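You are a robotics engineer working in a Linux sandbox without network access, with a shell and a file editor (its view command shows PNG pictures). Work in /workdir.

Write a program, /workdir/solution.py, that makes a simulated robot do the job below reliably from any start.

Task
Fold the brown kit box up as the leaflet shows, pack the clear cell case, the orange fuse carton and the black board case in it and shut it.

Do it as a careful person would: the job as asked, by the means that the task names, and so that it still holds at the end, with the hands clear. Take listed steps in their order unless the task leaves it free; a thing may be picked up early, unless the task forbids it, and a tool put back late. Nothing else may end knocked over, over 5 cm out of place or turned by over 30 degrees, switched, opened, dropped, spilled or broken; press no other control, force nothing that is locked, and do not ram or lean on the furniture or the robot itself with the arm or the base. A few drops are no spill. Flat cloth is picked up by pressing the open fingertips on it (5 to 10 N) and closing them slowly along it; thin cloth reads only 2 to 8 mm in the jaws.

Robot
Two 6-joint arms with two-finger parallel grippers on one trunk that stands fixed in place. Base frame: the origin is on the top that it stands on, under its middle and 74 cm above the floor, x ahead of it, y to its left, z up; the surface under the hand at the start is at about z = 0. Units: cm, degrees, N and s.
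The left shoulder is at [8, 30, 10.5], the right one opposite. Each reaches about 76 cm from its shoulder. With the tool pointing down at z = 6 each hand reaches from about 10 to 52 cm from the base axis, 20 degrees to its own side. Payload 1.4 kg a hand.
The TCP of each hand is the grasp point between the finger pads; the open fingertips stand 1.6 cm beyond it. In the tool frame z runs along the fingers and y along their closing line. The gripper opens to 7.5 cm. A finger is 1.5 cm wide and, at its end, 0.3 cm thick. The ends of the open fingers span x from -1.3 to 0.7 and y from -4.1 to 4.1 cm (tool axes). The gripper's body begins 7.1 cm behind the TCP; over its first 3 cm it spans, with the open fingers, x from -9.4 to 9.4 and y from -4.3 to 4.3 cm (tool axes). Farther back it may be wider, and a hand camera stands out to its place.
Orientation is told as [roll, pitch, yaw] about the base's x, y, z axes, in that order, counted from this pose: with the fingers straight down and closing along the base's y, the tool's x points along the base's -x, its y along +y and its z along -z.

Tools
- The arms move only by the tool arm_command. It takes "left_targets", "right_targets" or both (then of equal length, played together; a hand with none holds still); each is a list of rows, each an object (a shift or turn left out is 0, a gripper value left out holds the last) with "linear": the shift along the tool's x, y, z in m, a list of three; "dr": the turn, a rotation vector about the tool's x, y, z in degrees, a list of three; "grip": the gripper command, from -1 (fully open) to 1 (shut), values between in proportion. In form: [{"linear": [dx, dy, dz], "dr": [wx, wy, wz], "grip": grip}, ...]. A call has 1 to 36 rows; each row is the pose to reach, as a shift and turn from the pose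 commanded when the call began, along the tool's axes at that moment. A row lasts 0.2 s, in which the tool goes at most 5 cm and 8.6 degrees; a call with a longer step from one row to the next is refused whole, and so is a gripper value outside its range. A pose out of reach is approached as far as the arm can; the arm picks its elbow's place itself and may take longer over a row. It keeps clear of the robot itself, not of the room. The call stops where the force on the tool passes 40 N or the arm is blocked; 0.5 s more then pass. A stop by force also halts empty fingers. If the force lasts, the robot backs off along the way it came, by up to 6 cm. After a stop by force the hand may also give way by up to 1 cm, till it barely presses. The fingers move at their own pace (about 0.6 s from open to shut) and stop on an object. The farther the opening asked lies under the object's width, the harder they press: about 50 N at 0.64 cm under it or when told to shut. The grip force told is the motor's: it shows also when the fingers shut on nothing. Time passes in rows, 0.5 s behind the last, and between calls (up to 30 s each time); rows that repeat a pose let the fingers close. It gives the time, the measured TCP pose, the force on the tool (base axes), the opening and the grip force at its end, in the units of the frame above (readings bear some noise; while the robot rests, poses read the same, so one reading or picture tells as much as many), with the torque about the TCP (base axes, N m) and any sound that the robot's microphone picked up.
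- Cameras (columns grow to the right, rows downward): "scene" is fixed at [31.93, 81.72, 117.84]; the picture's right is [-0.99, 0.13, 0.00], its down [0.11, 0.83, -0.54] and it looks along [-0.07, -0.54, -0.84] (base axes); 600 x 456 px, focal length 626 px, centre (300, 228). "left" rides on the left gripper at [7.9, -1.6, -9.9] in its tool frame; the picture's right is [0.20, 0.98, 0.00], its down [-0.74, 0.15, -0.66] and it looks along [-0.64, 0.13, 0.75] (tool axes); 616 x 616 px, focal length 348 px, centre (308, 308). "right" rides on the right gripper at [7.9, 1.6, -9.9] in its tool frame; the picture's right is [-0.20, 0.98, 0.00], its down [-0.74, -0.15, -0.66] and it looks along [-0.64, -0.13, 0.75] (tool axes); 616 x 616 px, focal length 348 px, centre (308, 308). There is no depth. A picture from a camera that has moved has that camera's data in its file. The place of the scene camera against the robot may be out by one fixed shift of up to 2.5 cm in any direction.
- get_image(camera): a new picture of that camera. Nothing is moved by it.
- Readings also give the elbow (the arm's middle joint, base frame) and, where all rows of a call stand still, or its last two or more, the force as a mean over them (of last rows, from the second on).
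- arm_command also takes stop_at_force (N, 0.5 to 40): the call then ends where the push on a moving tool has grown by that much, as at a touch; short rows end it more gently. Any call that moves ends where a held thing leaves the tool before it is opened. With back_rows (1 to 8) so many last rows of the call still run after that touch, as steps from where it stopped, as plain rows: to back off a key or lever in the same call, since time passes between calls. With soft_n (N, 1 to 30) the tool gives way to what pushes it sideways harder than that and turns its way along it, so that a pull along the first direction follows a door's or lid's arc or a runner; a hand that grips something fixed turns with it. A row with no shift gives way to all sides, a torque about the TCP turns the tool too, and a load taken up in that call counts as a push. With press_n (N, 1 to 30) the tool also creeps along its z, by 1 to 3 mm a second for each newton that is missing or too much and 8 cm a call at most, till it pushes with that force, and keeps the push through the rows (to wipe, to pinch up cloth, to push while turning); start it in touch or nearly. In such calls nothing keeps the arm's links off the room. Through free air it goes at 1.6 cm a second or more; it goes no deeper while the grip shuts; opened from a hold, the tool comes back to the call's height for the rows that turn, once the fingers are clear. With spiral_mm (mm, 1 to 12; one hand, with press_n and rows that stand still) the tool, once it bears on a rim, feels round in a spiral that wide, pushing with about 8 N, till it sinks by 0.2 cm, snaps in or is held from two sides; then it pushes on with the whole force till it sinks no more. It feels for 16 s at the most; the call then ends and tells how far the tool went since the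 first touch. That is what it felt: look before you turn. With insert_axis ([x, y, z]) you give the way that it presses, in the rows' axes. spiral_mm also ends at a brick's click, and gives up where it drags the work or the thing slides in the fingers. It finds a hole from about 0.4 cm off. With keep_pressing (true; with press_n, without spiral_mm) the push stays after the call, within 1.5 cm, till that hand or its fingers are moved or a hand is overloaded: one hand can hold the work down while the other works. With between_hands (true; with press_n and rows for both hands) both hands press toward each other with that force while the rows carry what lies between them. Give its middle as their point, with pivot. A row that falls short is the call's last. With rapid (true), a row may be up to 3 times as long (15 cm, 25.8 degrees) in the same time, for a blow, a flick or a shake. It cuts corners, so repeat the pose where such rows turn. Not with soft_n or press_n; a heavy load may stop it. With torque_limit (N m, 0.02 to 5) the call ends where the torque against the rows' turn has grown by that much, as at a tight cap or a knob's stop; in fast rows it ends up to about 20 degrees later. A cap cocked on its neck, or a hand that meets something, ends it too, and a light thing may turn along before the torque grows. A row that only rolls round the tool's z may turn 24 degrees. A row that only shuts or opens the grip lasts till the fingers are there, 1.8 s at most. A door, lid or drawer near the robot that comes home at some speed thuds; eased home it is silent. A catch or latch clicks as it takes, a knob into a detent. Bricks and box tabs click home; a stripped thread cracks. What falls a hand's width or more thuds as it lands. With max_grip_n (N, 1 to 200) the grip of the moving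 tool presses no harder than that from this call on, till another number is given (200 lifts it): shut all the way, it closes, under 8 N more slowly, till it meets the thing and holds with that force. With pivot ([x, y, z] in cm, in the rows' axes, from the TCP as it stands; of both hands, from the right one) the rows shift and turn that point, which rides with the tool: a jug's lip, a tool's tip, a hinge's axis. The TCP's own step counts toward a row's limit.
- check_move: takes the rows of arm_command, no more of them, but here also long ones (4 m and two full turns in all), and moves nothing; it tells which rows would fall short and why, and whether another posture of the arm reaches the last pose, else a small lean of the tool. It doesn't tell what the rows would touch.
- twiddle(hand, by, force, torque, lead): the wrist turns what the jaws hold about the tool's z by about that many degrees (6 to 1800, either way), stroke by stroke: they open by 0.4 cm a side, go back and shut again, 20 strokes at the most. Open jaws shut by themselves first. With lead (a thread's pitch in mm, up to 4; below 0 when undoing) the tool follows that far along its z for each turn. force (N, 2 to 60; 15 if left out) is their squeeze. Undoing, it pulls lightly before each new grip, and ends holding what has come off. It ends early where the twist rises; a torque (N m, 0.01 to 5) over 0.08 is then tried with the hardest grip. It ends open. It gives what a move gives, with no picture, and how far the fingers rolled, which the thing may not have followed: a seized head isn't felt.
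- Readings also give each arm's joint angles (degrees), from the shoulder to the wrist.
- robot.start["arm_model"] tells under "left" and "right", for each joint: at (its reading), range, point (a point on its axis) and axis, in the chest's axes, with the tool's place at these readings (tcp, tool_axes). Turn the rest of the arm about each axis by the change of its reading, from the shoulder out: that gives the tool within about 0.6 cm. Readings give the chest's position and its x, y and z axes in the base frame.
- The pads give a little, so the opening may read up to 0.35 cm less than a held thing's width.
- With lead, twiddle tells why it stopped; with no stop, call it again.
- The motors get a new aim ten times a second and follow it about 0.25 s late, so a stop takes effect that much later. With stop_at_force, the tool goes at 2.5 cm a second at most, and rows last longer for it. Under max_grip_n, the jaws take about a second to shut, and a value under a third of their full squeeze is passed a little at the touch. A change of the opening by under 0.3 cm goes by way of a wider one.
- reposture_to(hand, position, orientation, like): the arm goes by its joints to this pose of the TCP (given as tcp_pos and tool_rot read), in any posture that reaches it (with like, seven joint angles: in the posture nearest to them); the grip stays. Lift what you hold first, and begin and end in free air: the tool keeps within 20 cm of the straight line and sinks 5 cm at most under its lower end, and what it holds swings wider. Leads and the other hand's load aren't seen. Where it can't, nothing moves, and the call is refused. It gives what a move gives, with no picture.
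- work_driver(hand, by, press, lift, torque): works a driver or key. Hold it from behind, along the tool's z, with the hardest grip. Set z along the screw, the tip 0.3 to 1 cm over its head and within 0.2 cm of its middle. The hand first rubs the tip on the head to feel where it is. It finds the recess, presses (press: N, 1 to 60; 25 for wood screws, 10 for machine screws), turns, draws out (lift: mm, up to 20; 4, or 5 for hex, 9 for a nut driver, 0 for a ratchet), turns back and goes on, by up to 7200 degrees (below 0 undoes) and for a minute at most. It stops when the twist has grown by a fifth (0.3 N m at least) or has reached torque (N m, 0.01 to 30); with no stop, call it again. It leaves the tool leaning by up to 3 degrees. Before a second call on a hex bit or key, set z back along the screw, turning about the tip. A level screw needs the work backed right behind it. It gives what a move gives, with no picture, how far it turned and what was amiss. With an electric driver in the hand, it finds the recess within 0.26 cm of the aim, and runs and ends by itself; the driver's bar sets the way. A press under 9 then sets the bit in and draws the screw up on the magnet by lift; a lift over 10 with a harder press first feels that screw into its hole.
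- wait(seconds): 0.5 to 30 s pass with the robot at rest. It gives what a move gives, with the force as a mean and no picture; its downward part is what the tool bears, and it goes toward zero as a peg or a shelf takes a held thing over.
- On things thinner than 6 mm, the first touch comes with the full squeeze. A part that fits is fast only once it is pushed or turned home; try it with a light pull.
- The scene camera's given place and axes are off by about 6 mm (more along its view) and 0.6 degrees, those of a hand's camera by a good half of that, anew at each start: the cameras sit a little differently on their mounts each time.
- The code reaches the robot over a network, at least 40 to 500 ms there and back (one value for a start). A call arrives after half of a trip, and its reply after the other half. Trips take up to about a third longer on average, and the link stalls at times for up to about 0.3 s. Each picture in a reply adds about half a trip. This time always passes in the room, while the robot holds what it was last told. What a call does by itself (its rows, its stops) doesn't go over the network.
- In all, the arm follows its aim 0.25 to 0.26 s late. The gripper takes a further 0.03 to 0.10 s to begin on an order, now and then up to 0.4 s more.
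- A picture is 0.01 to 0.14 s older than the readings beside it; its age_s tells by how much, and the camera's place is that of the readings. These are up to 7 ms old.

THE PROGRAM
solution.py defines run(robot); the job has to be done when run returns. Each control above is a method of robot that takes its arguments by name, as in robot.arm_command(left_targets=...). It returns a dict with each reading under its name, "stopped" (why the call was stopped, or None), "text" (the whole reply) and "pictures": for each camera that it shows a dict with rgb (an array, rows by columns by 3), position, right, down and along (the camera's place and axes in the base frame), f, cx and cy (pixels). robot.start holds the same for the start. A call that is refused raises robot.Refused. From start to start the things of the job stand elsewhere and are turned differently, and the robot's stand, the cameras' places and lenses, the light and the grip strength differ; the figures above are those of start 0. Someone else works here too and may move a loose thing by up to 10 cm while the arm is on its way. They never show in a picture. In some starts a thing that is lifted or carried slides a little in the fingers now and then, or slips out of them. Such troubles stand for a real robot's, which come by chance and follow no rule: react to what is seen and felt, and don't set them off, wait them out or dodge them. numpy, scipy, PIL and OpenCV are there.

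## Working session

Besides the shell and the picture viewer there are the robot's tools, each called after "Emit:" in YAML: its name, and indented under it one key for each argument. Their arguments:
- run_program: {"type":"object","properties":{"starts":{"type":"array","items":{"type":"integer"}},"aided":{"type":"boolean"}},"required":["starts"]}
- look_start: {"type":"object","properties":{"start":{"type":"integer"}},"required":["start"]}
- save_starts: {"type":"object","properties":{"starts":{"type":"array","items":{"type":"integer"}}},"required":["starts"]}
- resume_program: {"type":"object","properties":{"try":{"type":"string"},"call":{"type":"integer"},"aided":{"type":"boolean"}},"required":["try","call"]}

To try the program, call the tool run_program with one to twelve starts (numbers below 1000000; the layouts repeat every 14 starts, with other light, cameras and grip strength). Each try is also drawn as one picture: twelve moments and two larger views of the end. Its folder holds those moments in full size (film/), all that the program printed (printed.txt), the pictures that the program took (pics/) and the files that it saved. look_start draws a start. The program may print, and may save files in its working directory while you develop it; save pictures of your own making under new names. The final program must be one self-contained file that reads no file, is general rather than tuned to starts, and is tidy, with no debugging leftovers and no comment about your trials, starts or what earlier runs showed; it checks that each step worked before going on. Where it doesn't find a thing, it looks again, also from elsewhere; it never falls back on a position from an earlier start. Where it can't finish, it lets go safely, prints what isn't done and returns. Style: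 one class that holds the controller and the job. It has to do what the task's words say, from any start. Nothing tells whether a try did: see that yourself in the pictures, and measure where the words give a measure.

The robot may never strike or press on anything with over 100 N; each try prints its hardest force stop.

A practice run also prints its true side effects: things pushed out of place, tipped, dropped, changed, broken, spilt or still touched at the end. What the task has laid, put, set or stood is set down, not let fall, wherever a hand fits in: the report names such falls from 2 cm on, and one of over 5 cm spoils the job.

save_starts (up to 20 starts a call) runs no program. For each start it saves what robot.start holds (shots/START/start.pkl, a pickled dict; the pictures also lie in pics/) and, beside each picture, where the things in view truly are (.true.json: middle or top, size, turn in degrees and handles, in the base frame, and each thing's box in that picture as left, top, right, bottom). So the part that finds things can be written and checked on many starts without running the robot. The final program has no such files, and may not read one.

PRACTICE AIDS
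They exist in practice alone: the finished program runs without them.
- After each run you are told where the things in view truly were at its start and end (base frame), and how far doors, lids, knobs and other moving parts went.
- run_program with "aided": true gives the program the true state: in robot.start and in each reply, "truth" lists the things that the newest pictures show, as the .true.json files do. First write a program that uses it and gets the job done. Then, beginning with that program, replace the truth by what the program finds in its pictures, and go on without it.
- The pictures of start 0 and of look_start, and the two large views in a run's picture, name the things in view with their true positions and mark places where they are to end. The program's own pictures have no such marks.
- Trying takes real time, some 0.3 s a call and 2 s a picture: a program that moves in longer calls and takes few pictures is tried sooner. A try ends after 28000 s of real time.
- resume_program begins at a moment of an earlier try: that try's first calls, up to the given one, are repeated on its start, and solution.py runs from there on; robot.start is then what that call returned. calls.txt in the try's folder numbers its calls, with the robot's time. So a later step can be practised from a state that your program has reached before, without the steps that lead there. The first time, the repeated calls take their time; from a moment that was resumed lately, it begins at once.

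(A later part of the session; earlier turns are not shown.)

```bash
cd /workdir; cat src/20_plans.py src/35_views.py
```

```text
    # ------------------------------------------------------------ choosing hands and postures
    def hold_rooms(self, hand, pose, hold):
        """The usable ways of a hold, the room that each leaves, and the arm's balls at it."""
        R, t = frame_of(pose)
        rows = hold.ways._replace(tip=hold.ways.tip @ R.T + t, axes=R @ hold.ways.axes, force=hold.ways.force @ R.T)
        q, reach = joint_angles(hand, rows.tip - rows.axes @ TIP, rows.axes)
        usable = np.flatnonzero((within_limits(q) > 0) & (reach > 0))
        rows = chosen(rows, usable)
        room, arm = self.rate(hand, rows, self.obstacles('box'))
        good = np.flatnonzero(room > -.5)
        usable, room, arm, rows = usable[good], room[good], arm[:, good], chosen(rows, good)
        room = np.minimum(room, self.rate(hand, rows._replace(tip=rows.tip + HOVER, force=0 * rows.force))[0])
        if len(hold.card):
            room = np.minimum(room, gaps(arm[0, :, 1:-4], BALLS[1:-4, 4], hold.card @ R.T + t, np.full(len(hold.card), -.4)))
        return usable, room, arm

    def best_plan(self, pose, options):
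        """Of some options, the plan with most room at a pose of the box."""
        R, t = frame_of(pose)
        rated, things = [], self.obstacles('box')
        for option in options:
            room, arm = self.rate(option.hand, stacked(placed(sum(option.stages.values(), []), pose)), things)
            rated.append((min(room.min(), 2 + room.min() / 50), option, arm))
        best, known = NO_PLAN, {}
        for room, (hand, stages, holds_), arm in sorted(rated, key=lambda r: -r[0])[:10]:
            if room <= best.room + .1:
                break
            card, ways = holds_[0].card @ R.T + t, []
            if len(card):
                room = min(room, gaps(arm[0, :, 1:WRIST + 3], BALLS[1:WRIST + 3, 4], card, np.zeros(len(card))).min())
            names = np.repeat(list(stages), [len(stage) for stage in stages.values()])
            for hold in holds_:
                if (id(hold), hand) not in known:
                    known[id(hold), hand] = self.hold_rooms(OTHER[hand], pose, hold)
                usable, held, holder = known[id(hold), hand]
                good = np.flatnonzero(held > best.room)
                if room <= best.room or not len(good):
                    break
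                busy = arm[:, np.isin(names, hold.stages or names)][:, ::-2]
                radii = np.tile(BALLS[2:, 4], busy.shape[1])
                apart = np.min([gaps(holder[k, good, 2:], BALLS[2:, 4], busy[k, :, 2:].reshape(-1, 3), radii) for k in (0, 1)], 0)
                scores = np.minimum(np.minimum(held[good], apart - 1), 2) - 1.5 * (1 + hold.ways.axes[usable[good], 2, 2])
                room = min(room, scores.max())
                ways.append(chosen(hold.ways, usable[good[scores.argmax()]]))
            if room > best.room and len(ways) == len(holds_):
                best = Plan(room, hand, stages, ways)
        return best

    def reach_room(self, option, poses):
        """The room that some of an option's ways leave at each pose of the box; -9 where there is next to none."""
        hand, ways = option.hand, sum(option.stages.values(), [])
        room, alive = np.full(len(poses), 9.), np.arange(len(poses))
        keys = [ways[k] for k in np.unique(np.linspace(0, len(ways) - 1, 9).round().astype(int))]
        for way in keys[::4]:
            if len(alive):
                rows = riding(way, poses[alive])
                q, reach = joint_angles(hand, rows.tip - rows.axes @ TIP, rows.axes)
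                alive = alive[(within_limits(q - self.errors[hand][:6]) > 0) & (reach > 0)]
        for way in keys[::2] + keys[1::2]:
            if len(alive):
                room[alive] = np.minimum(room[alive], self.rate(hand, riding(way, poses[alive]))[0])
                alive = alive[room[alive] > .3]
        return np.where(np.isin(np.arange(len(poses)), alive), room, -9)

    def mirrored(self, step):
        """A step's name as it is on this table."""
        return ' '.join(OTHER.get(word, word) for word in step.split()) if self.mirror < 0 else step

    def is_flat(self):
        """Whether the box has no side yet by which it could be turned."""
        return max(self.folds[hand + ' side'] for hand in HANDS) < 55

    def stations(self, step):
        """Poses to which the box might be brought for a step, the present one first, and how unwelcome each is."""
        now, flip = self.pose, vec(1, self.mirror, self.mirror)
        if self.is_flat():
            usual = (BENCH + now[2] * Z * self.mirror)[None] * flip
            poses = list(product(np.arange(13., 40, 1.5), np.arange(-36., 37, 1.5), [now[2]]))
        else:
            usual = np.array(STATIONS[self.mirrored(step)]) * flip
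            near = np.array(list(product(range(-2, 3), repeat=3))) * vec(1.5, 1.5, 7.5)
            poses = np.vstack([*(usual[:, None] + near), list(product(range(14, 39, 2), range(-36, 37, 3), range(-180, 180, 15)))])
        poses = np.vstack([now, poses])
        costs = distance(poses[:, None], usual).min(1) / (30 if self.is_flat() else 15) + distance(poses, now) / 100
        costs[0] -= .35
        return poses, costs

    def station(self, step, options, plan_at):
        """The worth of the best pose of the box for one of a step's options, and that pose (or None)."""
        poses, costs = self.stations(step)
        card, things = box_points((0, 0, 0), self.folds)[::2], self.obstacles('box') * vec(1, 1, 0)
        best = (-9., None)
        for part in np.split(np.argsort(costs), (70, 300, 1000, 3000)):
            if not len(part) or best[0] > 1.2 - costs[part[0]]:
                break
            part = part[(self.table_room(card, poses[part], things, OVERHANG) > 1.2) | (part == 0)]
            rooms = np.array([self.reach_room(option, poses[part]) for option in options])
            hopes = np.minimum(rooms.max(0), 1.5) - costs[part]
            for _ in range(12):
                if not len(part) or hopes.max() < best[0] + .1:
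                    break
                k = hopes.argmax()
                room = plan_at(poses[part[k]], [options[i] for i in np.flatnonzero(rooms[:, k] > 0)]).room
                if room > .3 and min(room, 1.5) - costs[part[k]] > best[0]:
                    best = min(room, 1.5) - costs[part[k]], poses[part[k]]
                apart = distance(poses[part], poses[part[k]]) / 5
                hopes -= np.where(apart == 0, 9, np.clip(1.5 - room, .1, 1) * np.maximum(1.5 - apart, 0))
        return best

    def bring(self, step, options, plan_at):
        """Brings the box to where there is room for a step, and gives the plan for it there."""
        for attempt in range(4):
            pose = self.station(step, options, plan_at)[1]
            if pose is None:
                break
            self.shift_box(pose, 2.2 - .4 * attempt)
            plan = plan_at(self.pose, options)
            if plan.room > .3 - .15 * attempt:
                return plan
        raise Trouble('the arms have no room')

    def options(self, step):
        """The ways in which a step may be done, each with the ways of holding the box meanwhile."""
        def hold(ways, *changes, stages=None):
            card = np.vstack([box_points((0, 0, 0), {**self.folds, **change}) for change in changes or [{step: 0}]])
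            return Hold(ways, card[card[:, 2] > 1.5], stages)

        side, found = SIDE.get(step.split()[0]), []
        rising = [{'back': angle, 'lid': 0} for angle in (50, 90)]
        if step.endswith('side'):
            push = -side * Y
            for spot in (-3, 0, 3):
                hinge = PANELS[step].hinge + spot * X
                held = hold(holds([hinge + span * push for span in (10.5, 13.5, 16.5)], 27, -5 * push))
                found += [({**prise_ways(hinge, push, 3.88, 16, f), **crease_ways(hinge, push, 3.88, 152, f)}, [held]) for f in (1, -1)]
        elif step.endswith('ear'):
            end = -1 if 'front' in step else 1
            held = hold(holds([(-end * 2, -side * 4), (-end * 2, side * 3), (-9, 0), (13, 4), (13, -4), (19, 0)], 12))
            found = [(ear_ways(side, end, lean, toward, heel), [held])
                     for lean, toward in ((12, 10), (16, 10), (20, -25), (20, 45), (26, 10), (28, -35), (28, 55))
                     for heel in ((65, 85), (35, 85), (0, 85), (-45, 90), (65, 130))]
        elif step == 'front':
            held = hold(holds([(2, -3), (2, 3), (3.5, 0)], 20, -2 * X))
            for f in (1, -1):
                stages = {**chain_ways(vec(-6.4, .6 * f, .15), X, 8.15, f, (14, 32, 50, 70, 90)), **roll_ways(.6 * f, f)}
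                first = 'inside' if self.clicks else 'behind' if self.folds['rim'] > 25 else 'under'
                found.append((dict(list(stages.items())[list(stages).index(first):]), [held]))
        elif step.endswith(('wing', 'flap')):
            angle, newtons, spots, spans = (152, 4.5, (-1.2, 1.2), (6, 8.5, 11)) if side else (106, 6., (-3, 0, 3), (5, 6.5))
            push = -PANELS[step].outward
            for spot in spots:
                hinge = PANELS[step].hinge + spot * np.cross(push, Z)
                held = hold(holds([hinge + span * push for span in spans], 25, -3 * push), {'back': 0, 'lid': 0, step: 0})
                found += [(ramp_ways(hinge, push, 3.04, angle, newtons, roll, sway), [held])
                          for roll in (-90, 0, 90) for sway in (-18, 0, 18)]
        elif step == 'back':
            held = hold(holds([(-1.5, -4), (-1.5, 4), (1, -4), (1, 4)], 16), *rising, {'back': 90, 'lid': 12})
            found = [(back_ways(3 * s, roll * s, sway * s), [held]) for s in (1, -1) for roll in (-90, 0) for sway in (20, 34)]
        elif step == 'shut':
            angle = np.clip(self.folds['back'] + self.folds['lid'] - 10, 47, 90)
            for size, slot, *_ in list(ITEMS.values())[::2]:
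                y = -4.5 * np.sign(slot)
                held = hold(holds([(-2.5, 1.2 * slot)], 12, height=size[2] + CARD), *rising, {'back': 90, 'lid': 41},
                            stages=['behind', 'draw'])
                backed = hold(stoppers(y), {'back': 90, 'lid': 64}, stages=['fold', 'tuck'])
                found += [(shut_ways(y, f, sway, start, angle), [held, backed])
                          for f, sway, start in product((1, -1), (-30, -15, 0, 15, 30), (12, 0, -20))]
        return [Option(hand, *option) for option in found if option[0] for hand in HANDS]

    def tip_options(self, end, angle):
        """The ways of tipping the box by a side over its front or back crease, each with the card that is lifted."""
        card, tilts = box_points((0, 0, 0), self.folds), [tipped(end, a) for a in np.linspace(0, angle, 6)]
        lifted, found = [card[card[:, 0] * end < 6.4] @ T.T + shift for T, shift in tilts], []
        for side, closing, lean in product((1, -1), (1, -1), (0, 12, 24, 36)):
            grip = side_grip(side, 0, closing, -end * lean)
            grip = side_grip(side, end * (4.7 - (finger_end(2.4) @ grip.axes[0] * end).max()), closing, -end * lean)
            held = [Way(T @ grip.tip + shift, T @ grip.axes, 0., -3 * Z * (k > 0)) for k, (T, shift) in enumerate(tilts)]
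            found += [Option(hand, {'down': [eased(grip, 4.5 * Z), grip], 'tip': held}, lifted) for hand in HANDS]
        return found

    def tip_plan(self, pose, options):
        """The best of these at a pose of the box; in place of holds it has the points that the other arm must keep off."""
        R, t = frame_of(pose)
        best = NO_PLAN
        for hand, stages, lifted in options:
            room, arm = self.rate(hand, stacked(placed(stages['down'] + stages['tip'], pose)), self.obstacles('box'))
            if room.min() > best.room:
                swept = [points @ R.T + t for points in lifted]
                room = min(room.min(), 2, *(gaps(middle[1:FINGERS], BALLS[1:FINGERS, 4], points, np.zeros(len(points)))
                                            for middle, points in zip(arm[0, 3:], swept[1:])))
                room -= .15 * (4.7 - abs(stages['down'][1].tip[0]))
                if room > best.room:
                    best = Plan(room, hand, stages, np.vstack(swept + list(arm[0])))
        return best

    # ------------------------------------------------------------ looking from chosen places
    def lookouts(self, hand, target, scatter):
        """Some views that a hand's camera could have of a point and round it, from free air."""
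        last, count = self.last_views[hand], 3000
        azimuth, lean, roll, far = self.random.random((4, count))
        axes = leaning(360 * azimuth, 70 * lean, 360 * roll)
        cameras = target + self.random.normal(size=(count, 3)) * vec(scatter, scatter, 0)
        cameras -= axes @ unit(vec(-.35, .08 * SIDE[hand], .93)) * (17 + 38 * far[:, None] ** 2)
        tips = cameras - axes @ (last.mount.origin - TIP)
        q, reach = self.angles(hand, tips, axes)
        q = q[(within_limits(q) > 4) & (q[:, 2] > 25) & (reach > 1) & (tips[:, 2] > 6)][:250]
        q = q[self.free_room(hand, q, OPEN, self.obstacles()) > 3]
        nearest = np.argsort(np.abs((q - self.wanted[hand]) * SWING).max(1))[:8]
        return [last._replace(q=angles, width=OPEN) for angles in np.vstack([q[nearest], q[:18]])]

    def look_from(self, view):
        self.travel(view.camera, self.way_at(view.camera, view.q, OPEN))
        return self.snap(view.camera)

    def doubt_left(self, view, interest):
        """How unsure some values would still be after a picture from a place."""
        eye = self.eye(view)
        outline = outline_of(eye, view.colours.shape[:2], self.pose, self.folds)
        outline = chosen(outline, (pick(self.robot_in(view), outline.pixels) == 0) & (self.ground_room(cast(eye, outline.pixels, 0)) > 1))
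        if len(outline.points) < 25:
            return np.inf
        rates, noises = self.outline_rates(view, eye, outline, self.pose, self.folds), blur_of(eye, outline)
        return np.sum(interest @ corrected(self.doubt, rates, 0 * noises, noises * np.sqrt(1 + len(noises) / 25))[1] * interest)

    def study(self, hand, interest, target, scatter, count, guesses=()):
        """Takes pictures of the box till some values are sure enough. Tells whether it was seen; None if it wasn't looked for."""
        seen = None
        for _ in range(count):
            doubt = np.sum(interest @ self.doubt * interest)
            if doubt < 1 and (seen or not guesses):
                break
            self.park(OTHER[hand])
            views = self.lookouts(hand, target, scatter)
            left = np.array([self.doubt_left(view, interest) for view in views] + [np.inf])
            if left.min() > (np.inf if guesses and not seen else .85 * doubt) or np.isinf(left.min()):
                break
            way_there = np.array([np.abs((view.q - self.wanted[hand]) * SWING).max() for view in views])
            view = self.look_from(views[np.argmin(np.log(np.maximum(left[:-1], .4)) + way_there / 400)])
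            seen = bool(self.see_box(view, guesses) or seen)
        return seen

    def calibrate(self, hand, count=6):
        """Looks at the box from several places, till it is known where the hand's fingertips truly go on it."""
        random, origin = np.random.default_rng(1), frame_of(self.pose)[1]
        azimuth, lean, roll = random.random((3, 300))
        tips = BENCH * vec(1, self.mirror, 0) + random.normal(size=(300, 3)) * vec(7, 9, 0) + Z
        q, reach = self.angles(hand, tips, leaning(360 * azimuth, 30 * lean, 360 * roll))
        interest = np.zeros((12, 3, len(self.state)))
        for rates, k in zip(interest, np.flatnonzero((within_limits(q) > 0) & (reach > 0))):
            rates[:, SLOTS[hand]][:, :21] = error_rates(hand, q[k], tips[k])[3:, :21]
            rates[:, SLOTS['pose']] = -np.c_[X, Y, np.radians(np.cross(Z, tips[k] - origin))]
        interest = interest.reshape(36, -1) / 6 / .14
        return self.study(hand, interest, box_points(self.pose, self.folds).mean(0), 6, count)

    def inspect(self, hand, guesses):
        """Finds out how some creases stand, of which the first guess is the likeliest."""
        self.expect(guesses[0], [14. if 'ear' in name and angle < 0 else 6. for name, angle in guesses[0].items()])
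        self.loosen(vec(.4, .4, 1.5))
        crease = next(iter(guesses[0]))
        R, t = panel_frames(self.pose, self.folds)[crease]
        names = [name for name in guesses[0] if name == crease or name.endswith(('side', 'lid'))]
        interest = np.eye(len(self.state))[fold_slots(names)] / np.array([[5. if 'ear' in name else 2.2] for name in names])
        if self.study(hand, interest, R @ PANELS[crease].outline.mean(0) + t, 4, 2, guesses[1:]) is not True and len(guesses) > 1:
            self.find_box(guesses[1:])

    def confirm_box(self, hand):
        """Makes sure, from where a hand is, that the box has not been moved."""
        before = self.pose
        if self.see_box(self.snap(hand)) is False or distance(self.pose, before) > 2.5:
            raise Trouble('the box is not where it was')

    def nearer_hand(self, point):
        return 'left' if point[1] > 0 else 'right'

    def views_round(self):
        """Pictures of the table: the scene camera's with the arms out of the way, then the hands' toward several sides."""
        self.park_both()
        yield self.snap('scene')
        for hand in HANDS[::self.mirror]:
            for turn in (0, 35, -35):
                q = vec(turn, -25, 85, 84, 90, 0)
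                if self.free_room(hand, q[None], OPEN, self.obstacles())[0] > 2:
                    yield self.look_from(self.last_views[hand]._replace(q=q))
            yield self.snap('scene')
            self.park(hand)

    def find_box(self, guesses=()):
        """Searches for the box, first near where it was."""
        for view in self.views_round():
            middle = box_points(self.pose, self.folds).mean(0) * vec(1, 1, 0) + self.pose[2] * Z
            if self.search_box(view, middle, (12, 12, 45), guesses) or self.discover_box(view, guesses):
                return
        raise Trouble('the box is nowhere to be seen')

    def note_items(self, views):
        """Takes the things' places from the pictures that show them best."""
        for name in ITEMS:
            share, pose = max((self.see_item(name, view) for view in views), key=lambda seen: seen[0])
            if share > .25 and name not in self.packed:
                self.items[name] = pose

    def find_item(self, name):
        """Searches for a thing with the scene camera, and then with the hands wherever that could not see the table."""
        self.park_both()
        view, places = self.snap('scene'), GROUND[::2, ::2].reshape(-1, 3)
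        places = places[(self.ground_room(places) > 2) & (np.hypot(places[:, 0] - 6, np.abs(places[:, 1]) - 30) < 56)]
        for _ in range(14):
            share, pose = self.see_item(name, view)
            if share > .3:
                self.items[name] = pose
                return
            bare = ndimage.binary_opening(~np.isin(self.on_ground(view, slabs(self.pose, self.folds)), (TABLE, )), iterations=2)
            places = places[self.cell(bare, places)]
            if not len(places):
                break
            target = places[self.random.integers(len(places))]
            hand = self.nearer_hand(target)
            self.park(OTHER[hand])
            views = self.lookouts(hand, target, 2)
            if views:
                view = self.look_from(max(views, key=lambda v: pick(1 - self.robot_in(v), project(self.eye(v), places)[0]).sum()))
        raise Trouble(f'the {name} is nowhere to be seen')

    def survey(self):
        """Finds the box, the table with what stands on it and the things to pack, and gets to know the nearer arm."""
        first = {camera: self.snap(camera, picture) for camera, picture in self.readings['pictures'].items()}
        found = self.discover_box(first['scene'])
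        self.remember(first['scene'])
        self.map_table()
        for view in self.views_round():
            found = (found and self.see_box(view)) or self.discover_box(view)
            self.remember(view)
            if found and self.map_table():
                break
        if not found:
            raise Trouble('the box is nowhere to be seen')
        hand = self.nearer_hand(self.pose)
        self.mirror = SIDE[hand]
        self.note_items(self.views)
        self.calibrate(hand)
        self.map_table()
        self.note_items(self.views)
        for name in ITEMS:
            if name not in self.items:
                self.find_item(name)
```

```bash
cd /workdir; cat src/40_shift.py
```

```text
    # ------------------------------------------------------------ moving the box about
    def table_room(self, shape, poses, points, overhang=0.):
        """Least gap, at each pose, between a thing's points and the trunk, the arms' bases, fixed things, the edge and points."""
        world = shape @ inverse(about(Z, poses[:, 2])) + (poses * vec(1, 1, 0))[:, None]
        gap = np.minimum(np.hypot(world[..., 0], world[..., 1]) - 5.5, self.ground_room(world, overhang))
        bases = np.hypot(world[..., 0] - 6, np.maximum(np.abs(np.abs(world[..., 1]) - 30) - 6, 0)) - 4.5
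        gap = np.where(shape[:, 2] > .8, np.minimum(gap, bases), gap).min(1)
        if len(points):
            gap = np.minimum(gap, gaps(world, np.zeros(len(shape)), points, np.zeros(len(points))) - .7)
        return gap

    def box_route(self, goal):
        """Poses that take the box to a goal with as much room as can be had on a short way."""
        shape, start = box_points((0, 0, 0), self.folds)[::2], self.pose
        things = self.obstacles('box') * vec(1, 1, 0)
        ends = self.table_room(shape, np.array([start, goal]), things, OVERHANG)
        turn, best = wrap(goal[2] - start[2]), (-np.inf, None)
        for attempt in range(300):
            end = vec(goal[0], goal[1], start[2] + turn - (360 * np.sign(turn) if abs(turn) > 130 and attempt % 2 else 0))
            stops = [start + (end - start) * k + self.random.normal(size=3) * vec(6, 6, 0 if self.is_flat() else 15)
                     for k in np.sort(self.random.random(0 if attempt < 2 else 1 + attempt % 3 // 2))]
            poses = glide([start, *stops, end], 5)
            gone = np.arange(len(poses))
            needed = np.minimum(2, np.minimum(ends[0] + .2 * gone, ends[1] + .2 * gone[::-1]) - .3)
            score = 25 * min((self.table_room(shape, poses[::2], things, OVERHANG) - needed[::2]).min(), 0) - len(poses)
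            if score > best[0]:
                best = score, poses
            if attempt in (1, 80) and best[0] == -len(best[1]):
                break
        return best[1]

    def box_grips(self):
        """Ways to take hold of the box: a standing side between the jaws, or else two fingertips on the flat card."""
        if self.is_flat():
            return [Way(vec(x, 0, CARD), about(heading(a), lean) @ tool_axes(-Z, heading(a)), OPEN, -9 * Z)
                    for x in (4.5, -2, 12) for a in range(0, 360, 45) for lean in (0, 20, -20)]
        return [Way(vec(0, 9.3 * SIDE[hand], 1.7), about(Y, lean) @ tool_axes(-Z, closing * Y), 2.6 if self.packed else 3.5)
                for hand in HANDS if self.folds[hand + ' side'] >= 55 for closing in (1, -1) for lean in (0, 20, -20, 35, -35)]

    def shift_box(self, goal, within):
        """Slides the box over the table to a pose, taking hold as often as it needs."""
        for attempt in range(10):
            if self.is_flat():
                goal = vec(goal[0], goal[1], self.pose[2])
            if distance(self.pose, goal) < within + .1 * attempt:
                return
            poses, things, best = self.box_route(goal), self.obstacles('box'), (0, None)
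            card = box_points((0, 0, 0), self.folds)
            for hand, grip in product(HANDS, self.box_grips()):
                room, arm = self.rate(hand, riding(grip, poses), things)
                room[0] = min(room[0], self.rate(hand, riding(eased(grip, 5 * Z), poses[:1]))[0][0])
                count = np.argmin(np.r_[room, 0] > .7)
                if count > 1:
                    tall = card[card[:, 2] > 4.6] @ about(Z, poses[0, 2]).T + poses[0] * vec(1, 1, 0)
                    clear = gaps(arm[0, 0, WRIST:], BALLS[WRIST:, 4], tall, np.zeros(len(tall))) if len(tall) else 3
                    score = count + min(room[:count].min(), clear, 3) / 2 - 8 * (1 + grip.axes[2, 2]) - .3 * abs(grip.tip[0] - 4.5) + 4
                    if score > best[0] and clear > 0:
                        best = score, (hand, grip, poses[:count])
            if best[1] is None:
                raise Trouble('no hand can move the box')
            self.slide(*best[1])
        raise Trouble('the box does not get to its place')

    def slide(self, hand, grip, poses):
        """Leads the box along some poses by one grip."""
        pinch, above = not grip.force.any(), eased(grip, 5 * Z)
        held = grip._replace(width=0.) if pinch else grip
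        self.park(OTHER[hand])
        self.travel(hand, placed([above], self.pose)[0])
        self.confirm_box(hand)
        self.work({hand: [above, eased(grip, Z)]}, 1.5)
        self.work({hand: [eased(grip), held, held]}, .4, max_grip_n=30)
        poses, lead = poses + np.linspace(1, 0, len(poses))[:, None] * wrap(self.pose - poses[0]), np.zeros(3)
        for part in [poses[k:k + 4] for k in range(1, len(poses), 4)] + [poses[-1:]]:
            self.move({hand: [placed([held], pose + lead)[0] for pose in part]}, 1.5)
            self.pose = pose_held(self.here(hand), grip)
            lead = np.clip(lead + .8 * wrap(part[-1] - self.pose), -vec(4, 4, 12), vec(4, 4, 12))
        self.work({hand: [eased(held), eased(grip), eased(grip), above]})
        self.loosen(vec(.8, .8, 3) if pinch else LOOSE)
        if not any([self.see_box(self.snap(camera)) for camera in ((hand,) if pinch else ('scene', hand))]):
            self.find_box()

    # ------------------------------------------------------------ carrying the things
    def item_grips(self, name):
        size = ITEMS[name].size
        return [Way(Z * max(.9, size[2] - 1.6), about(Y, lean) @ tool_axes(-Z, closing * Y), size[1] + 1)
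                for closing in (1, -1) for lean in (-26, -13, 0, 13, 26)]

    def carry_choices(self, name, goal, tall):
        """Room, hand, grip and end pose for taking a thing to a goal, the best first."""
        start, grips = self.items[name], self.item_grips(name)

        def rooms(pose, width):
            ways = [eased(grip, height * Z)._replace(width=max(width, grip.width)) for height in (0, 5.5) for grip in grips]
            return np.array([self.rate(hand, stacked(placed(ways, pose)), tall)[0].reshape(2, -1).min(0) for hand in HANDS])

        at_start, choices = rooms(start, self.opening(name)), []
        for turn in wrap(goal[2] - start[2]) + vec(0, 180, -180):
            end = vec(goal[0], goal[1], start[2] + turn)
            room = np.minimum(np.minimum(at_start, rooms(end, 0)), 2)
            choices += [(room[h, k] - 6 * (1 + grips[k].axes[2, 2]) - abs(turn) / 300, room[h, k], HANDS[h], grips[k], end)
                        for h, k in np.argwhere(room > .3)]
        return [choice[1:] for choice in sorted(choices, key=lambda choice: -choice[0])]

    def carry_plan(self, name, goal):
        """The hand, the grip, and the poses and heights on the way that take a thing to a goal, or None."""
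        start, points = self.items[name], self.obstacles(name)
        tall, shape = points[points[:, 2] > 4.6], item_points(name, (0, 0, 0)) + 4 * Z
        choices, random = self.carry_choices(name, goal, tall), np.random.default_rng(0)
        for attempt in range(120 * bool(choices)):
            room, hand, grip, end = choices[attempt % min(len(choices), 6)]
            stops = round_the_base(hand, start, end) + random.normal(size=3) * (attempt // 6) * vec(.5, .5, 1.5)
            poses = glide([start, *stops, end], 0, 2, 8)
            heights = np.interp(self.table_room(shape * vec(1, 1, 0), poses, points * vec(1, 1, 0), 9), (3, 7), (5, 2))
            rows, ends = riding(grip, poses), self.table_room(shape, poses[[0, -1]], tall)
            if self.table_room(shape, poses, tall).min() > min(.8, ends.min() - .2) and \
                    self.rate(hand, rows._replace(tip=rows.tip + heights[:, None] * Z), tall)[0].min() > min(.5, room - .2):
                return hand, grip, poses, heights
        return None

    def in_box(self, pose):
        """A pose in the box frame."""
        R, t = frame_of(self.pose)
        return R.T @ (pose * vec(1, 1, 0) - t) + wrap(2 * (pose[2] - self.pose[2])) / 2 * Z

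    def lies_in_box(self, name):
        return (np.abs(self.in_box(self.items[name])[:2]) < (6.4, 9.15)).all()

    def opening(self, name):
        """How wide the jaws may open round a thing where it lies."""
        return ITEMS[name].size[1] + 1.2 if self.lies_in_box(name) else OPEN

    def confirm_item(self, name, hand):
        """Corrects a thing's place from where a hand is, and tells by how much."""
        before = self.items[name]
        share, pose = self.see_item(name, self.snap(hand), CARD * self.lies_in_box(name))
        if share < .35:
            del self.items[name]
            raise Trouble(f'the {name} is not where it was')
        self.items[name] = vec(pose[0], pose[1], before[2] + wrap(2 * (pose[2] - before[2])) / 2)
        return distance(self.items[name], before)

    def holds_item(self, name, hand):
        return abs(self.readings[hand + '_gripper_width'] + .15 - ITEMS[name].size[1]) < .7

    def carry(self, name, goal, into_box=False):
        """Picks a thing up, sets it down at a goal (one in the box frame, if it is to go into the box) and looks at it there."""
        def at(pose, height, width):
            return placed([grip._replace(tip=grip.tip + height * Z, width=width)], pose)[0]

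        def goal_now():
            R, t = frame_of(self.pose)
            return R @ goal + t + self.pose[2] * Z if into_box else goal

        def set_down(pose, floor, width):
            self.move({hand: [at(pose, floor + 1, 0)] * 2})
            self.move({hand: [at(pose, floor, 0)]}, .3)
            self.move({hand: [at(pose, floor, width)] * 2 + [at(pose, 5.5, width)]})
            self.items[name] = pose

        for _ in range(4):
            plan = self.carry_plan(name, goal_now())
            if plan is None:
                raise Trouble(f'no hand can carry the {name}')
            hand, grip, poses, heights = plan
            self.calibrate(hand)
            self.park(OTHER[hand])
            width = self.opening(name)
            self.travel(hand, at(self.items[name], 5.5, width))
            if self.confirm_item(name, hand) < 3:
                break
        poses[0], planned = self.items.pop(name), goal_now()
        self.move({hand: [at(poses[0], height, width) for height in (5, 1, .4, 0)]})
        self.move({hand: [at(poses[0], 0, 0)] * 2}, max_grip_n=25)
        if not self.holds_item(name, hand):
            raise Trouble(f'the jaws have not got the {name}')
        ways = [at(pose, height, 0) for pose, height in zip(poses, heights)]
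        self.move({hand: ways}, 2.5)
        if not self.holds_item(name, hand):
            raise Trouble(f'the {name} has slipped from the jaws')
        if into_box and (self.see_box(self.snap(hand)) is False or distance(goal_now(), planned) > 2.5):
            self.move({hand: ways[::-1]}, 2.5)
            set_down(poses[0], 0, width)
            raise Trouble('the box is not where it was')
        end = goal_now()
        end[2] = poses[-1, 2] + wrap(2 * (end[2] - poses[-1, 2])) / 2
        self.move({hand: [at(end, heights[-1], 0)]})
        set_down(end, CARD * into_box, ITEMS[name].size[1] + (.8 if into_box else 3))
        self.move({hand: [at(end, 5.5, OPEN)] * 2})
        self.confirm_item(name, hand)

    def in_the_way(self, name):
        return np.linalg.norm((self.items[name] - BENCH * vec(1, self.mirror, 0))[:2]) < BENCH_RADIUS

    def parking(self, name):
        """A place out of the box's way to which a thing can be carried, or None."""
        spots = GROUND[::2, ::2].reshape(-1, 3)
        taken = np.vstack([self.obstacles(name), box_points(self.pose, self.folds)[::3]]) * vec(1, 1, 0)
        room = self.table_room(Z[None], spots, taken)
        away = np.linalg.norm(spots - BENCH * vec(1, self.mirror, 0), axis=1) - BENCH_RADIUS
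        from_base = spots - vec(6, 0, 0) - 30 * np.sign(spots[:, 1:2]) * Y
        radius = np.linalg.norm(from_base, axis=1)
        scores = np.minimum(away, 12) + np.minimum(room, 11) + 6 * (spots[:, 1] * self.mirror > 0) - np.abs(radius - 32) / 4
        scores[(away < 3) | (room < 7) | (radius < 17) | (radius > 48)] = -np.inf
        for _ in range(25):
            k = scores.argmax()
            if np.isinf(scores[k]):
                break
            goal = spots[k] + np.degrees(np.arctan2(from_base[k, 1], from_base[k, 0])) * Z
            if self.carry_plan(name, goal):
                return goal
            scores[np.linalg.norm(spots - spots[k], axis=1) < 5] = -np.inf
        return None
```

```bash
cd /workdir; cat src/50_job.py; cat dev/tail.py
```

```text
    # ------------------------------------------------------------ the steps
    def take(self, step, press=True):
        """Brings the box to a good place for a step, has one hand hold it there and takes the other to its start."""
        plan = self.bring(step, self.options(step), self.best_plan)
        holder, hold = OTHER[plan.hand], plan.holds[0]
        self.park(plan.hand)
        self.travel(holder, placed([eased(hold, HOVER + 2.5 * Z * (not press))], self.pose)[0])
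        self.confirm_box(holder)
        self.work({holder: [eased(hold, Z if press else HOVER)]}, 1.5, max_grip_n=30)
        if press:
            self.work({holder: [eased(hold), hold]}, .4)
        start = next(iter(plan.stages.values()))[0]
        self.travel(plan.hand, placed([start], self.pose)[0])
        self.confirm_box(plan.hand)
        self.work({plan.hand: [start]}, max_grip_n=30)
        self.begun = True
        return plan.hand, plan.stages, plan.holds

    def finish(self, step, hand, sure=False):
        """Lets the box go and looks at what the step has done."""
        self.expect(outcomes(step)[0])
        self.rise(OTHER[hand], 6.5)
        try:
            self.park(OTHER[hand])
        except Trouble:
            self.park_both()
        self.inspect(hand, outcomes(step)[:1 if sure else None])

    def slipped(self, hand):
        """Whether a finger has shot past the edge that it pushes against."""
        return self.lag(hand, unit(self.aim[hand].force * vec(1, 1, 0)))[0] < -2.2

    def prise(self, hand, stages):
        """Bites into a flat side's edge and lifts it; each bite bends the crease a little and eases the next."""
        for bite in range(5):
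            self.work({hand: stages['down']}, 1.5)
            self.work({hand: stages['bite']}, .5)
            if not self.slipped(hand):
                self.work({hand: stages['lift']}, .2 if bite else .12)
                if not self.slipped(hand):
                    if bite:
                        return
                    self.pause(2.5)
            self.work({hand: stages['let go']}, 1.5)
        raise Trouble('the finger slips off the edge')

    def fold_side(self, step):
        for hand in HANDS:
            self.calibrate(hand, 3)
        hand, stages, _ = self.take(step)
        if self.folds[step] < 15:
            self.prise(hand, stages)
        else:
            self.work({hand: stages['down'][:2]}, 1.5)
        self.work({hand: stages['sweep'][:1] if self.folds[step] < 55 else [eased(stages['sweep'][0])]}, .5)
        self.follow(hand, stages['sweep'][1:], 14)
        self.pause(7)
        self.work({hand: stages['back']}, 1)
        self.finish(step, hand)

    def fold_ear(self, step):
        hand, stages, _ = self.take(step)
        self.work({hand: stages['down']})
        self.work({hand: stages['sweep']}, .6)
        self.pause(5)
        self.work({hand: stages['back'] + stages['square']}, 1)
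        self.finish(step, hand)

    def start_crease(self, step):
        """Tips the box by a side, so that the table bends the front's or the back's crease and leaves it a little raised."""
        end, angle, seconds = (-1, 28, 3) if 'front' in step else (1, 35, 4)
        _, hand, stages, needed = self.bring(step, self.tip_options(end, angle), self.tip_plan)
        self.park(OTHER[hand], needed)
        self.travel(hand, placed(stages['down'], self.pose)[0])
        self.confirm_box(hand)
        self.begun = True
        self.work({hand: stages['down']})
        self.work({hand: stages['tip'][:1] * 2}, max_grip_n=200)
        self.work({hand: stages['tip']})
        self.pause(seconds)
        self.work({hand: stages['tip'][::-1]})
        self.work({hand: stages['down'][::-1]})
        self.loosen(vec(.8, .8, 2.5))
        self.inspect(hand, outcomes(step))

    def fold_front(self, step):
        """Raises the front wall, rolls its inner wall over the ears and pushes the tabs into their slots."""
        hand, stages, _ = self.take(step)
        if 'under' in stages:
            self.work({hand: stages['under']}, .5)
            self.work({hand: stages['raise']}, 1)
            self.work({hand: stages['pinch']})
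            self.work({hand: stages['bend']}, .7)
            self.pause(2)
            self.work({hand: stages['leave']})
        if 'roll' in stages:
            self.work({hand: stages['behind']})
            self.work({hand: stages['roll']}, .7)
            self.follow(hand, stages['tuck'], 12, .6)
            self.pause(2)
        else:
            self.work({hand: stages['inside']}, 1)
        self.work({hand: stages['near']}, .5)
        self.work({hand: stages['clinch']}, .5, max_grip_n=200)
        for way in stages['latch']:
            if self.clicks < 2:
                self.work({hand: [way] * 2}, .5)
        self.work({hand: stages['off']}, .5)
        self.finish(step, hand, sure=self.clicks > 0)

    def fold_wing(self, step):
        """Folds a wing or the flap up: it rides up on a finger as the lid is pressed flat."""
        hand, stages, (hold,) = self.take(step, press=False)
        self.work({hand: stages['under'][1:]}, .7)
        self.work({OTHER[hand]: [eased(hold), hold]}, .6)
        self.follow(hand, stages['sweep'][:4], 9)
        self.follow(hand, stages['sweep'][4:], 16, 1., .7, 3)
        self.pause(4 if step == 'flap' else 6)
        self.work({hand: stages['back']}, 1)
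        self.finish(step, hand)

    def raise_back(self, step):
        hand, stages, _ = self.take(step)
        self.work({hand: stages['under'][1:]})
        self.work({hand: stages['raise']}, 1.2)
        self.pause(5)
        self.work({hand: stages['back']}, 1.5)
        self.finish(step, hand)

    def shut_lid(self, step):
        """Draws the lid over, then tucks the flap in while the other hand stands behind the box."""
        hand, stages, (hold, stopper) = self.take(step)
        holder, along = OTHER[hand], hold.axes[:, 2]
        self.work({hand: stages['behind'][1:]})
        self.work({hand: stages['draw']}, 1.)
        self.work({holder: [eased(hold), eased(hold, 2 * Z - along), eased(hold, 3 * Z - 2 * along - 3.5 * X)]})
        self.expect({'back': 90, 'lid': 41})
        self.park(holder)
        self.follow(hand, stages['swing'], 8, 1.5, .5, 3)
        self.expect({'lid': 64})
        self.travel(holder, placed([eased(stopper, HOVER + X)], self.pose)[0])
        self.work({holder: [eased(stopper, X), eased(stopper)]}, .6)
        self.work({hand: stages['cradle']}, .4)
        for way in stages['fold'] + stages['tuck']:
            self.work({hand: [way], holder: [stopper]}, .4)
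        self.work({hand: stages['press'][:1], holder: [eased(stopper)]}, .4)
        if self.lag(hand, -Z)[0] < .8:
            self.work({hand: stages['press'][1:]}, .4)
        self.work({holder: [eased(stopper, HOVER + X)]})
        self.pause(5)
        self.rise(hand, 9)
        self.finish(step, hand)

    def set_aside(self, name):
        if name not in self.items:
            self.find_item(name)
        goal = self.parking(name) if self.in_the_way(name) else None
        if goal is not None:
            self.carry(name, goal)
        self.aside.append(name)

    def pack(self, name):
        """Brings the box to where a thing, and if it can be those after it, can be put in; then puts that thing in."""
        def room(other, pose):
            R, t = frame_of(pose)
            card = box_points(pose, self.folds)
            choices = self.carry_choices(other, R @ Y * ITEMS[other].slot + t + pose[2] * Z, card[card[:, 2] > 4.6])
            return min(choices[0][0], 1) if choices else -1

        def plan_at(pose, _):
            first = room(name, pose)
            return NO_PLAN._replace(room=first + .3 * sum(first > 0 and room(other, pose) > 0 for other in later))

        if name not in self.items:
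            self.find_item(name)
        slot, later = ITEMS[name].slot * Y, [other for other in self.items if other != name]
        grips = self.item_grips(name)
        hands = [hand for hand in HANDS if self.rate(hand, stacked(placed(grips, self.items[name])))[0].max() > .3]
        if not hands:
            raise Trouble(f'the {name} is out of reach')
        if not self.lies_in_box(name):
            self.bring('pack', [Option(hand, {'down': [eased(grip, slot + 5.5 * Z), eased(grip, slot)]}, None)
                                for hand in hands for grip in grips], plan_at)
        self.carry(name, slot, into_box=True)
        if (np.abs(self.in_box(self.items[name]) - slot) < (2, 1, 14)).all():
            self.packed.append(name)
            del self.items[name]

    # ------------------------------------------------------------ the job
    def achieve(self, step, action, done, tries=5):
        """Repeats a step till it is done; after a mishap it lets go and looks at the box anew."""
        for _ in range(tries):
            if done():
                return
            self.begun, before = False, self.folds
            try:
                action(step)
            except Trouble as trouble:
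                print(f'{step}: {trouble}')
                self.let_go()
                guesses = [{name: before[name] for name in outcomes(step)[0]}] + outcomes(step) if self.begun else []
                if guesses:
                    self.expect(guesses[0])
                self.find_box(guesses[1:])
                if guesses:
                    self.inspect(self.nearer_hand(self.pose), [{name: self.folds[name] for name in guesses[0]}] + guesses)
        if not done():
            raise Trouble(f'it did not succeed in {tries} tries')

    def steps(self):
        """The steps in their order: name, action, and how to tell that it is done."""
        def beyond(crease, angle):
            return lambda: self.folds[crease] > angle

        for name in ITEMS:
            yield name, self.set_aside, lambda: name in self.aside
        sides = sorted(('left side', 'right side'), key=lambda step: -self.station(step, self.options(step), self.best_plan)[0])
        for step in sides:
            yield step, self.fold_side, beyond(step, 84)
        for step in map(self.mirrored, ('right back ear', 'right front ear', 'left front ear', 'left back ear')):
            yield step, self.fold_ear, beyond(step, 70)
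        yield 'front crease', self.start_crease, beyond('front', 7)
        self.clicks = 0
        yield 'front', self.fold_front, lambda: self.clicks >= 2
        self.expect({'front': 89, 'rim': 84, 'inner': 96}, 1.)
        yield 'back crease', self.start_crease, beyond('back', 8)
        for step in map(self.mirrored, ('left wing', 'right wing')):
            yield step, self.fold_wing, beyond(step, 85)
        yield 'flap', self.fold_wing, beyond('flap', 55)
        yield 'back', self.raise_back, beyond('back', 38)
        for name in ITEMS:
            yield name, self.pack, lambda: name in self.packed
        yield 'shut', self.shut_lid, lambda: self.folds['back'] + self.folds['lid'] > 172

    def do_job(self):
        step = 'survey'
        try:
            self.survey()
            for step, action, done in self.steps():
                self.achieve(step, action, done)
            print('The box is folded, packed and shut.')
        except Trouble as trouble:
            print(f'Not done: the step "{step}" and those after it, because {trouble}.')
            self.let_go()
        with suppress(Trouble):
            self.park_both()


def run(robot):
    BoxPacker(robot).do_job()

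import pickle, time, os, sys, linecache, traceback
np.set_printoptions(precision=1,suppress=True,linewidth=200)
TN={'left side':'left side','right side':'right side','front wall':'front','wall top':'rim','inner wall':'inner','back wall':'back','lid':'lid','lid flap':'flap','left lid wing':'left wing','right lid wing':'right wing',**{f'{a} {b} ear':f'{a} {b} ear' for a in HANDS for b in ('front','back')}}
def short(n): return ''.join(w[0] for w in n.split()).upper() if ' ' in n else n
class Spy:
    def __init__(s,r,g): s.r=r; s.g=g; s.start=r.start; s.Refused=r.Refused; s.n=0; s.pics=0; s.truth={}; s.note(r.start)
    def note(s,o):
        s.time=o.get('time_s',getattr(s,'time',0))
        for t in o.get('truth') or []: s.truth[t['name']]=t
    def __getattr__(s,k):
        def f(**kw):
            s.n+=1; o=getattr(s.r,k)(**kw); s.note(o); s.pics+=k=='get_image'
            if k in('arm_command','wait','reposture_to'):
                extra=[l for l in o['text'].split('\n') if l and not l.startswith(('time_s','left_','right_','chest','left joints allow','right joints allow','stops so far'))]
                if extra or o['stopped']: s.g.log('    !',[e[:150] for e in extra],o['left_ft_force'],o['right_ft_force'])
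            return o
        return f
class Dev(BoxPacker):
    last_step=None; first_step=None
    def __init__(s,robot):
        s.logf=open('log.txt','w'); s.dry=getattr(robot,'__dict__',{}).get('dry'); s.aided=bool(robot.start.get('truth')); s.records=[]; super().__init__(Spy(robot,s))
    def log(s,*a): print(f'#{s.robot.n} t{s.robot.time:.0f}',*a,file=s.logf,flush=True)
    def tfolds(s): return {TN[n[14:]]:t['now'] for n,t in s.robot.truth.items() if 'now' in t and n[14:] in TN}
    def tpose(s):
        t=s.robot.truth.get('brown kit box'); return vec(t['centre'][0],t['centre'][1],wrap(t['yaw']+90)) if t else 0*Z
    def titem(s,n):
        t=s.robot.truth.get(n); return vec(*t['centre'][:2],t['yaw']+90) if t else 0*Z
    def tl(s):
        t=s.robot.truth.get('brown kit box')
        if not t: return ''
        now=s.tfolds(); old=s.__dict__.setdefault('seen',{}); out=[]
            if abs(v-old.get(k,0))>1.5: out.append(f'{short(k)}={v:.0f}'); old[k]=v
        if distance(s.tpose(),old.get('pose',0*Z))>.35: old['pose']=s.tpose(); out.append(f'box{s.tpose()}')
        return ' '.join(out)+(f" tilt{t['tilt']} z{t['centre'][2]}" if t['tilt'] or t['centre'][2]>.25 else '')
    def st(s,tag,*hands):
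        R,t=frame_of(s.pose); out=[]
        for h in hands:
            w=s.here(h); out.append(f"{h[0]} {R.T@(w.tip-t)} e{R.T@(w.tip-s.aim[h].tip)} F{(R.T@vec(*s.readings[h+'_ft_force'])).round(0)} w{w.width:.1f}")
        s.log(tag,*out,'|',s.tl())
    def tag(s):
        f=sys._getframe(2); m=re.findall(r"stages\['(.*?)'\]",linecache.getline(f.f_code.co_filename,f.f_lineno))
        return '  '+('+'.join(m) or f.f_code.co_name)
    def work(s,ways,*a,**k): tag=s.tag(); super().work(ways,*a,**k); s.st(tag,*ways)
    def follow(s,h,*a,**k): tag=s.tag(); super().follow(h,*a,**k); s.st(tag+f' f{np.linalg.norm(s.aim[h].force):.0f}',h)
    def lag(s,h,push):
        b,c=super().lag(h,push)
        return (-SLACK if s.dry else b),c
    def snap(s,c,p=None):
        v=super().snap(c,p); s.records.append(dict(n=s.robot.n,pic=s.robot.pics,camera=c,state=s.state.copy(),doubt=s.doubt.astype(np.float32),tpose=s.tpose(),tfolds=s.tfolds(),
            readings={k:x for k,x in s.readings.items() if k not in('pictures','truth','text','arm_model')})); return v
    def fit_guesses(s,*a): s.fit=super().fit_guesses(*a); return s.fit
    def rel(s):
        return wrap(s.pose-s.tpose()) if s.aided else s.pose
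    def see_box(s,v,g=()):
        p=s.pose; r=super().see_box(v,g); s.log('  see',v.camera,r,s.fit.right,s.fit.wrong,'d',wrap(s.pose-p),'err',s.rel(),{short(k):round(s.folds[k]) for k in (g[0] if g else ())} or ''); return r
    def search_box(s,v,*a): r=super().search_box(v,*a); s.log('  search',v.camera,r,s.pose,'err',s.rel()); return r
    def map_table(s): r=super().map_table(); s.log('  map',r,len(s.blocks)); return r
    def calibrate(s,h,*a):
        r=super().calibrate(h,*a)
        if r is not None: s.log('CAL',h,r,s.errors[h][:6],s.errors[h][12:21])
        return r
    def see_item(s,n,v,*a):
        r=super().see_item(n,v,*a); d=r[1]-s.titem(n) if r[0] else 0*Z; d[2]=wrap(2*d[2])/2; s.log('  item',n.split()[1],v.camera,round(r[0],2),'err',d); return r
    def station(s,step,*a):
        t=time.process_time(); r=super().station(step,*a); s.log('  station',step,round(r[0],2),r[1],f'cpu{time.process_time()-t:.1f}'); return r
    def bring(s,step,*a):
        p=super().bring(step,*a); w=next(iter(p.stages.values()))[0] if p.stages else None
        s.log('PLAN',step,s.pose,round(p.room,1),p.hand,*((w.tip,w.axes[:,2],w.finger) if w else ()),*[f'hold{h.tip}{h.axes[:,2]}' for h in (p.holds if isinstance(p.holds,list) else [])]); return p
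    def slide(s,h,grip,poses):
        s.log(' slide',h,grip.tip,grip.axes[:,2],len(poses),poses[-1])
        if s.dry: s.robot.r.sliding=h
        try: super().slide(h,grip,poses)
        finally:
            if s.dry: s.robot.r.sliding=None
    def carry(s,n,goal,**k):
        s.log('CARRY',n,s.items[n],goal); super().carry(n,goal,**k)
        R,t=frame_of(s.tpose()); T=s.robot.truth.get(n)
        if T: s.log('  lies',s.in_box(s.items[n]) if k else s.items[n],'truly',R.T@(vec(*T['centre'])-t) if k else T['centre'],wrap(2*(T['yaw']+90-s.tpose()[2]))/2,T['tilt'])
    def holds_item(s,n,h): s.log('  jaws',h,s.readings[h+'_gripper_width'],s.here(h).tip); return super().holds_item(n,h)
    def let_go(s): s.log('LET GO',repr(sys.exc_info()[1])); super().let_go()
    def inspect(s,h,guesses):
        if s.dry and sys._getframe(1).f_code.co_name!='achieve': s.robot.r.fold(guesses[0])
        super().inspect(h,guesses)
        if s.aided: s.robot.get_image(camera='scene')
        T=s.tfolds(); s.log('SAW',*[f'{short(k)} {s.folds[k]:.0f}/{T.get(k,-99):.0f}±{np.sqrt(s.doubt[i,i]):.1f}' for k,i in zip(guesses[0],fold_slots(guesses[0]))],'|',s.tl())
    def achieve(s,step,action,done,**k):
        s.count=s.__dict__.get('count',0)+1
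        if s.first_step and s.count<s.first_step: return
        if not s.dry:
            pickle.dump({k:v for k,v in s.__dict__.items() if k in KEEP}|{'last':{h:tuple(v._replace(mount=tuple(v.mount),colours=v.colours.shape)) for h,v in s.last_views.items()}},open(f'ckpt{s.count:02d}_{s.robot.n}.pkl','wb'))
        s.log('STEP',s.count,step,action.__name__,f'cpu{time.process_time():.0f} pics{s.robot.pics}')
        if s.last_step and s.count>s.last_step: raise Trouble('end of test')
        super().achieve(step,action,done,**k)
    def restore(s,path):
        d=pickle.load(open(path,'rb')); s.state[:]=d.pop('state'); s.first_step=d.pop('count')
        for h,v in d.pop('last').items(): v=View(*v); s.last_views[h]=v._replace(mount=Eye(*v.mount),colours=np.zeros(v.colours,np.uint8))
        s.__dict__.update(d); s.aim={h:s.way_at(h,s.wanted[h],min(OPEN,s.readings[h+'_gripper_width'])) for h in HANDS}; s.survey=lambda:None
    def do_job(s):
        try: super().do_job()
        except Exception: s.log('CRASH',traceback.format_exc()); print('CRASH',traceback.format_exc()[-600:])
        s.log('END',f'cpu{time.process_time():.0f} pics{s.robot.pics}',s.tl())
        if not s.dry: pickle.dump(s.records,open('records.pkl','wb'))
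KEEP='state doubt sent wanted trailing unsettled tints table blocks items aside packed mirror clicks count'.split()
def run(robot): Dev(robot).do_job()
```

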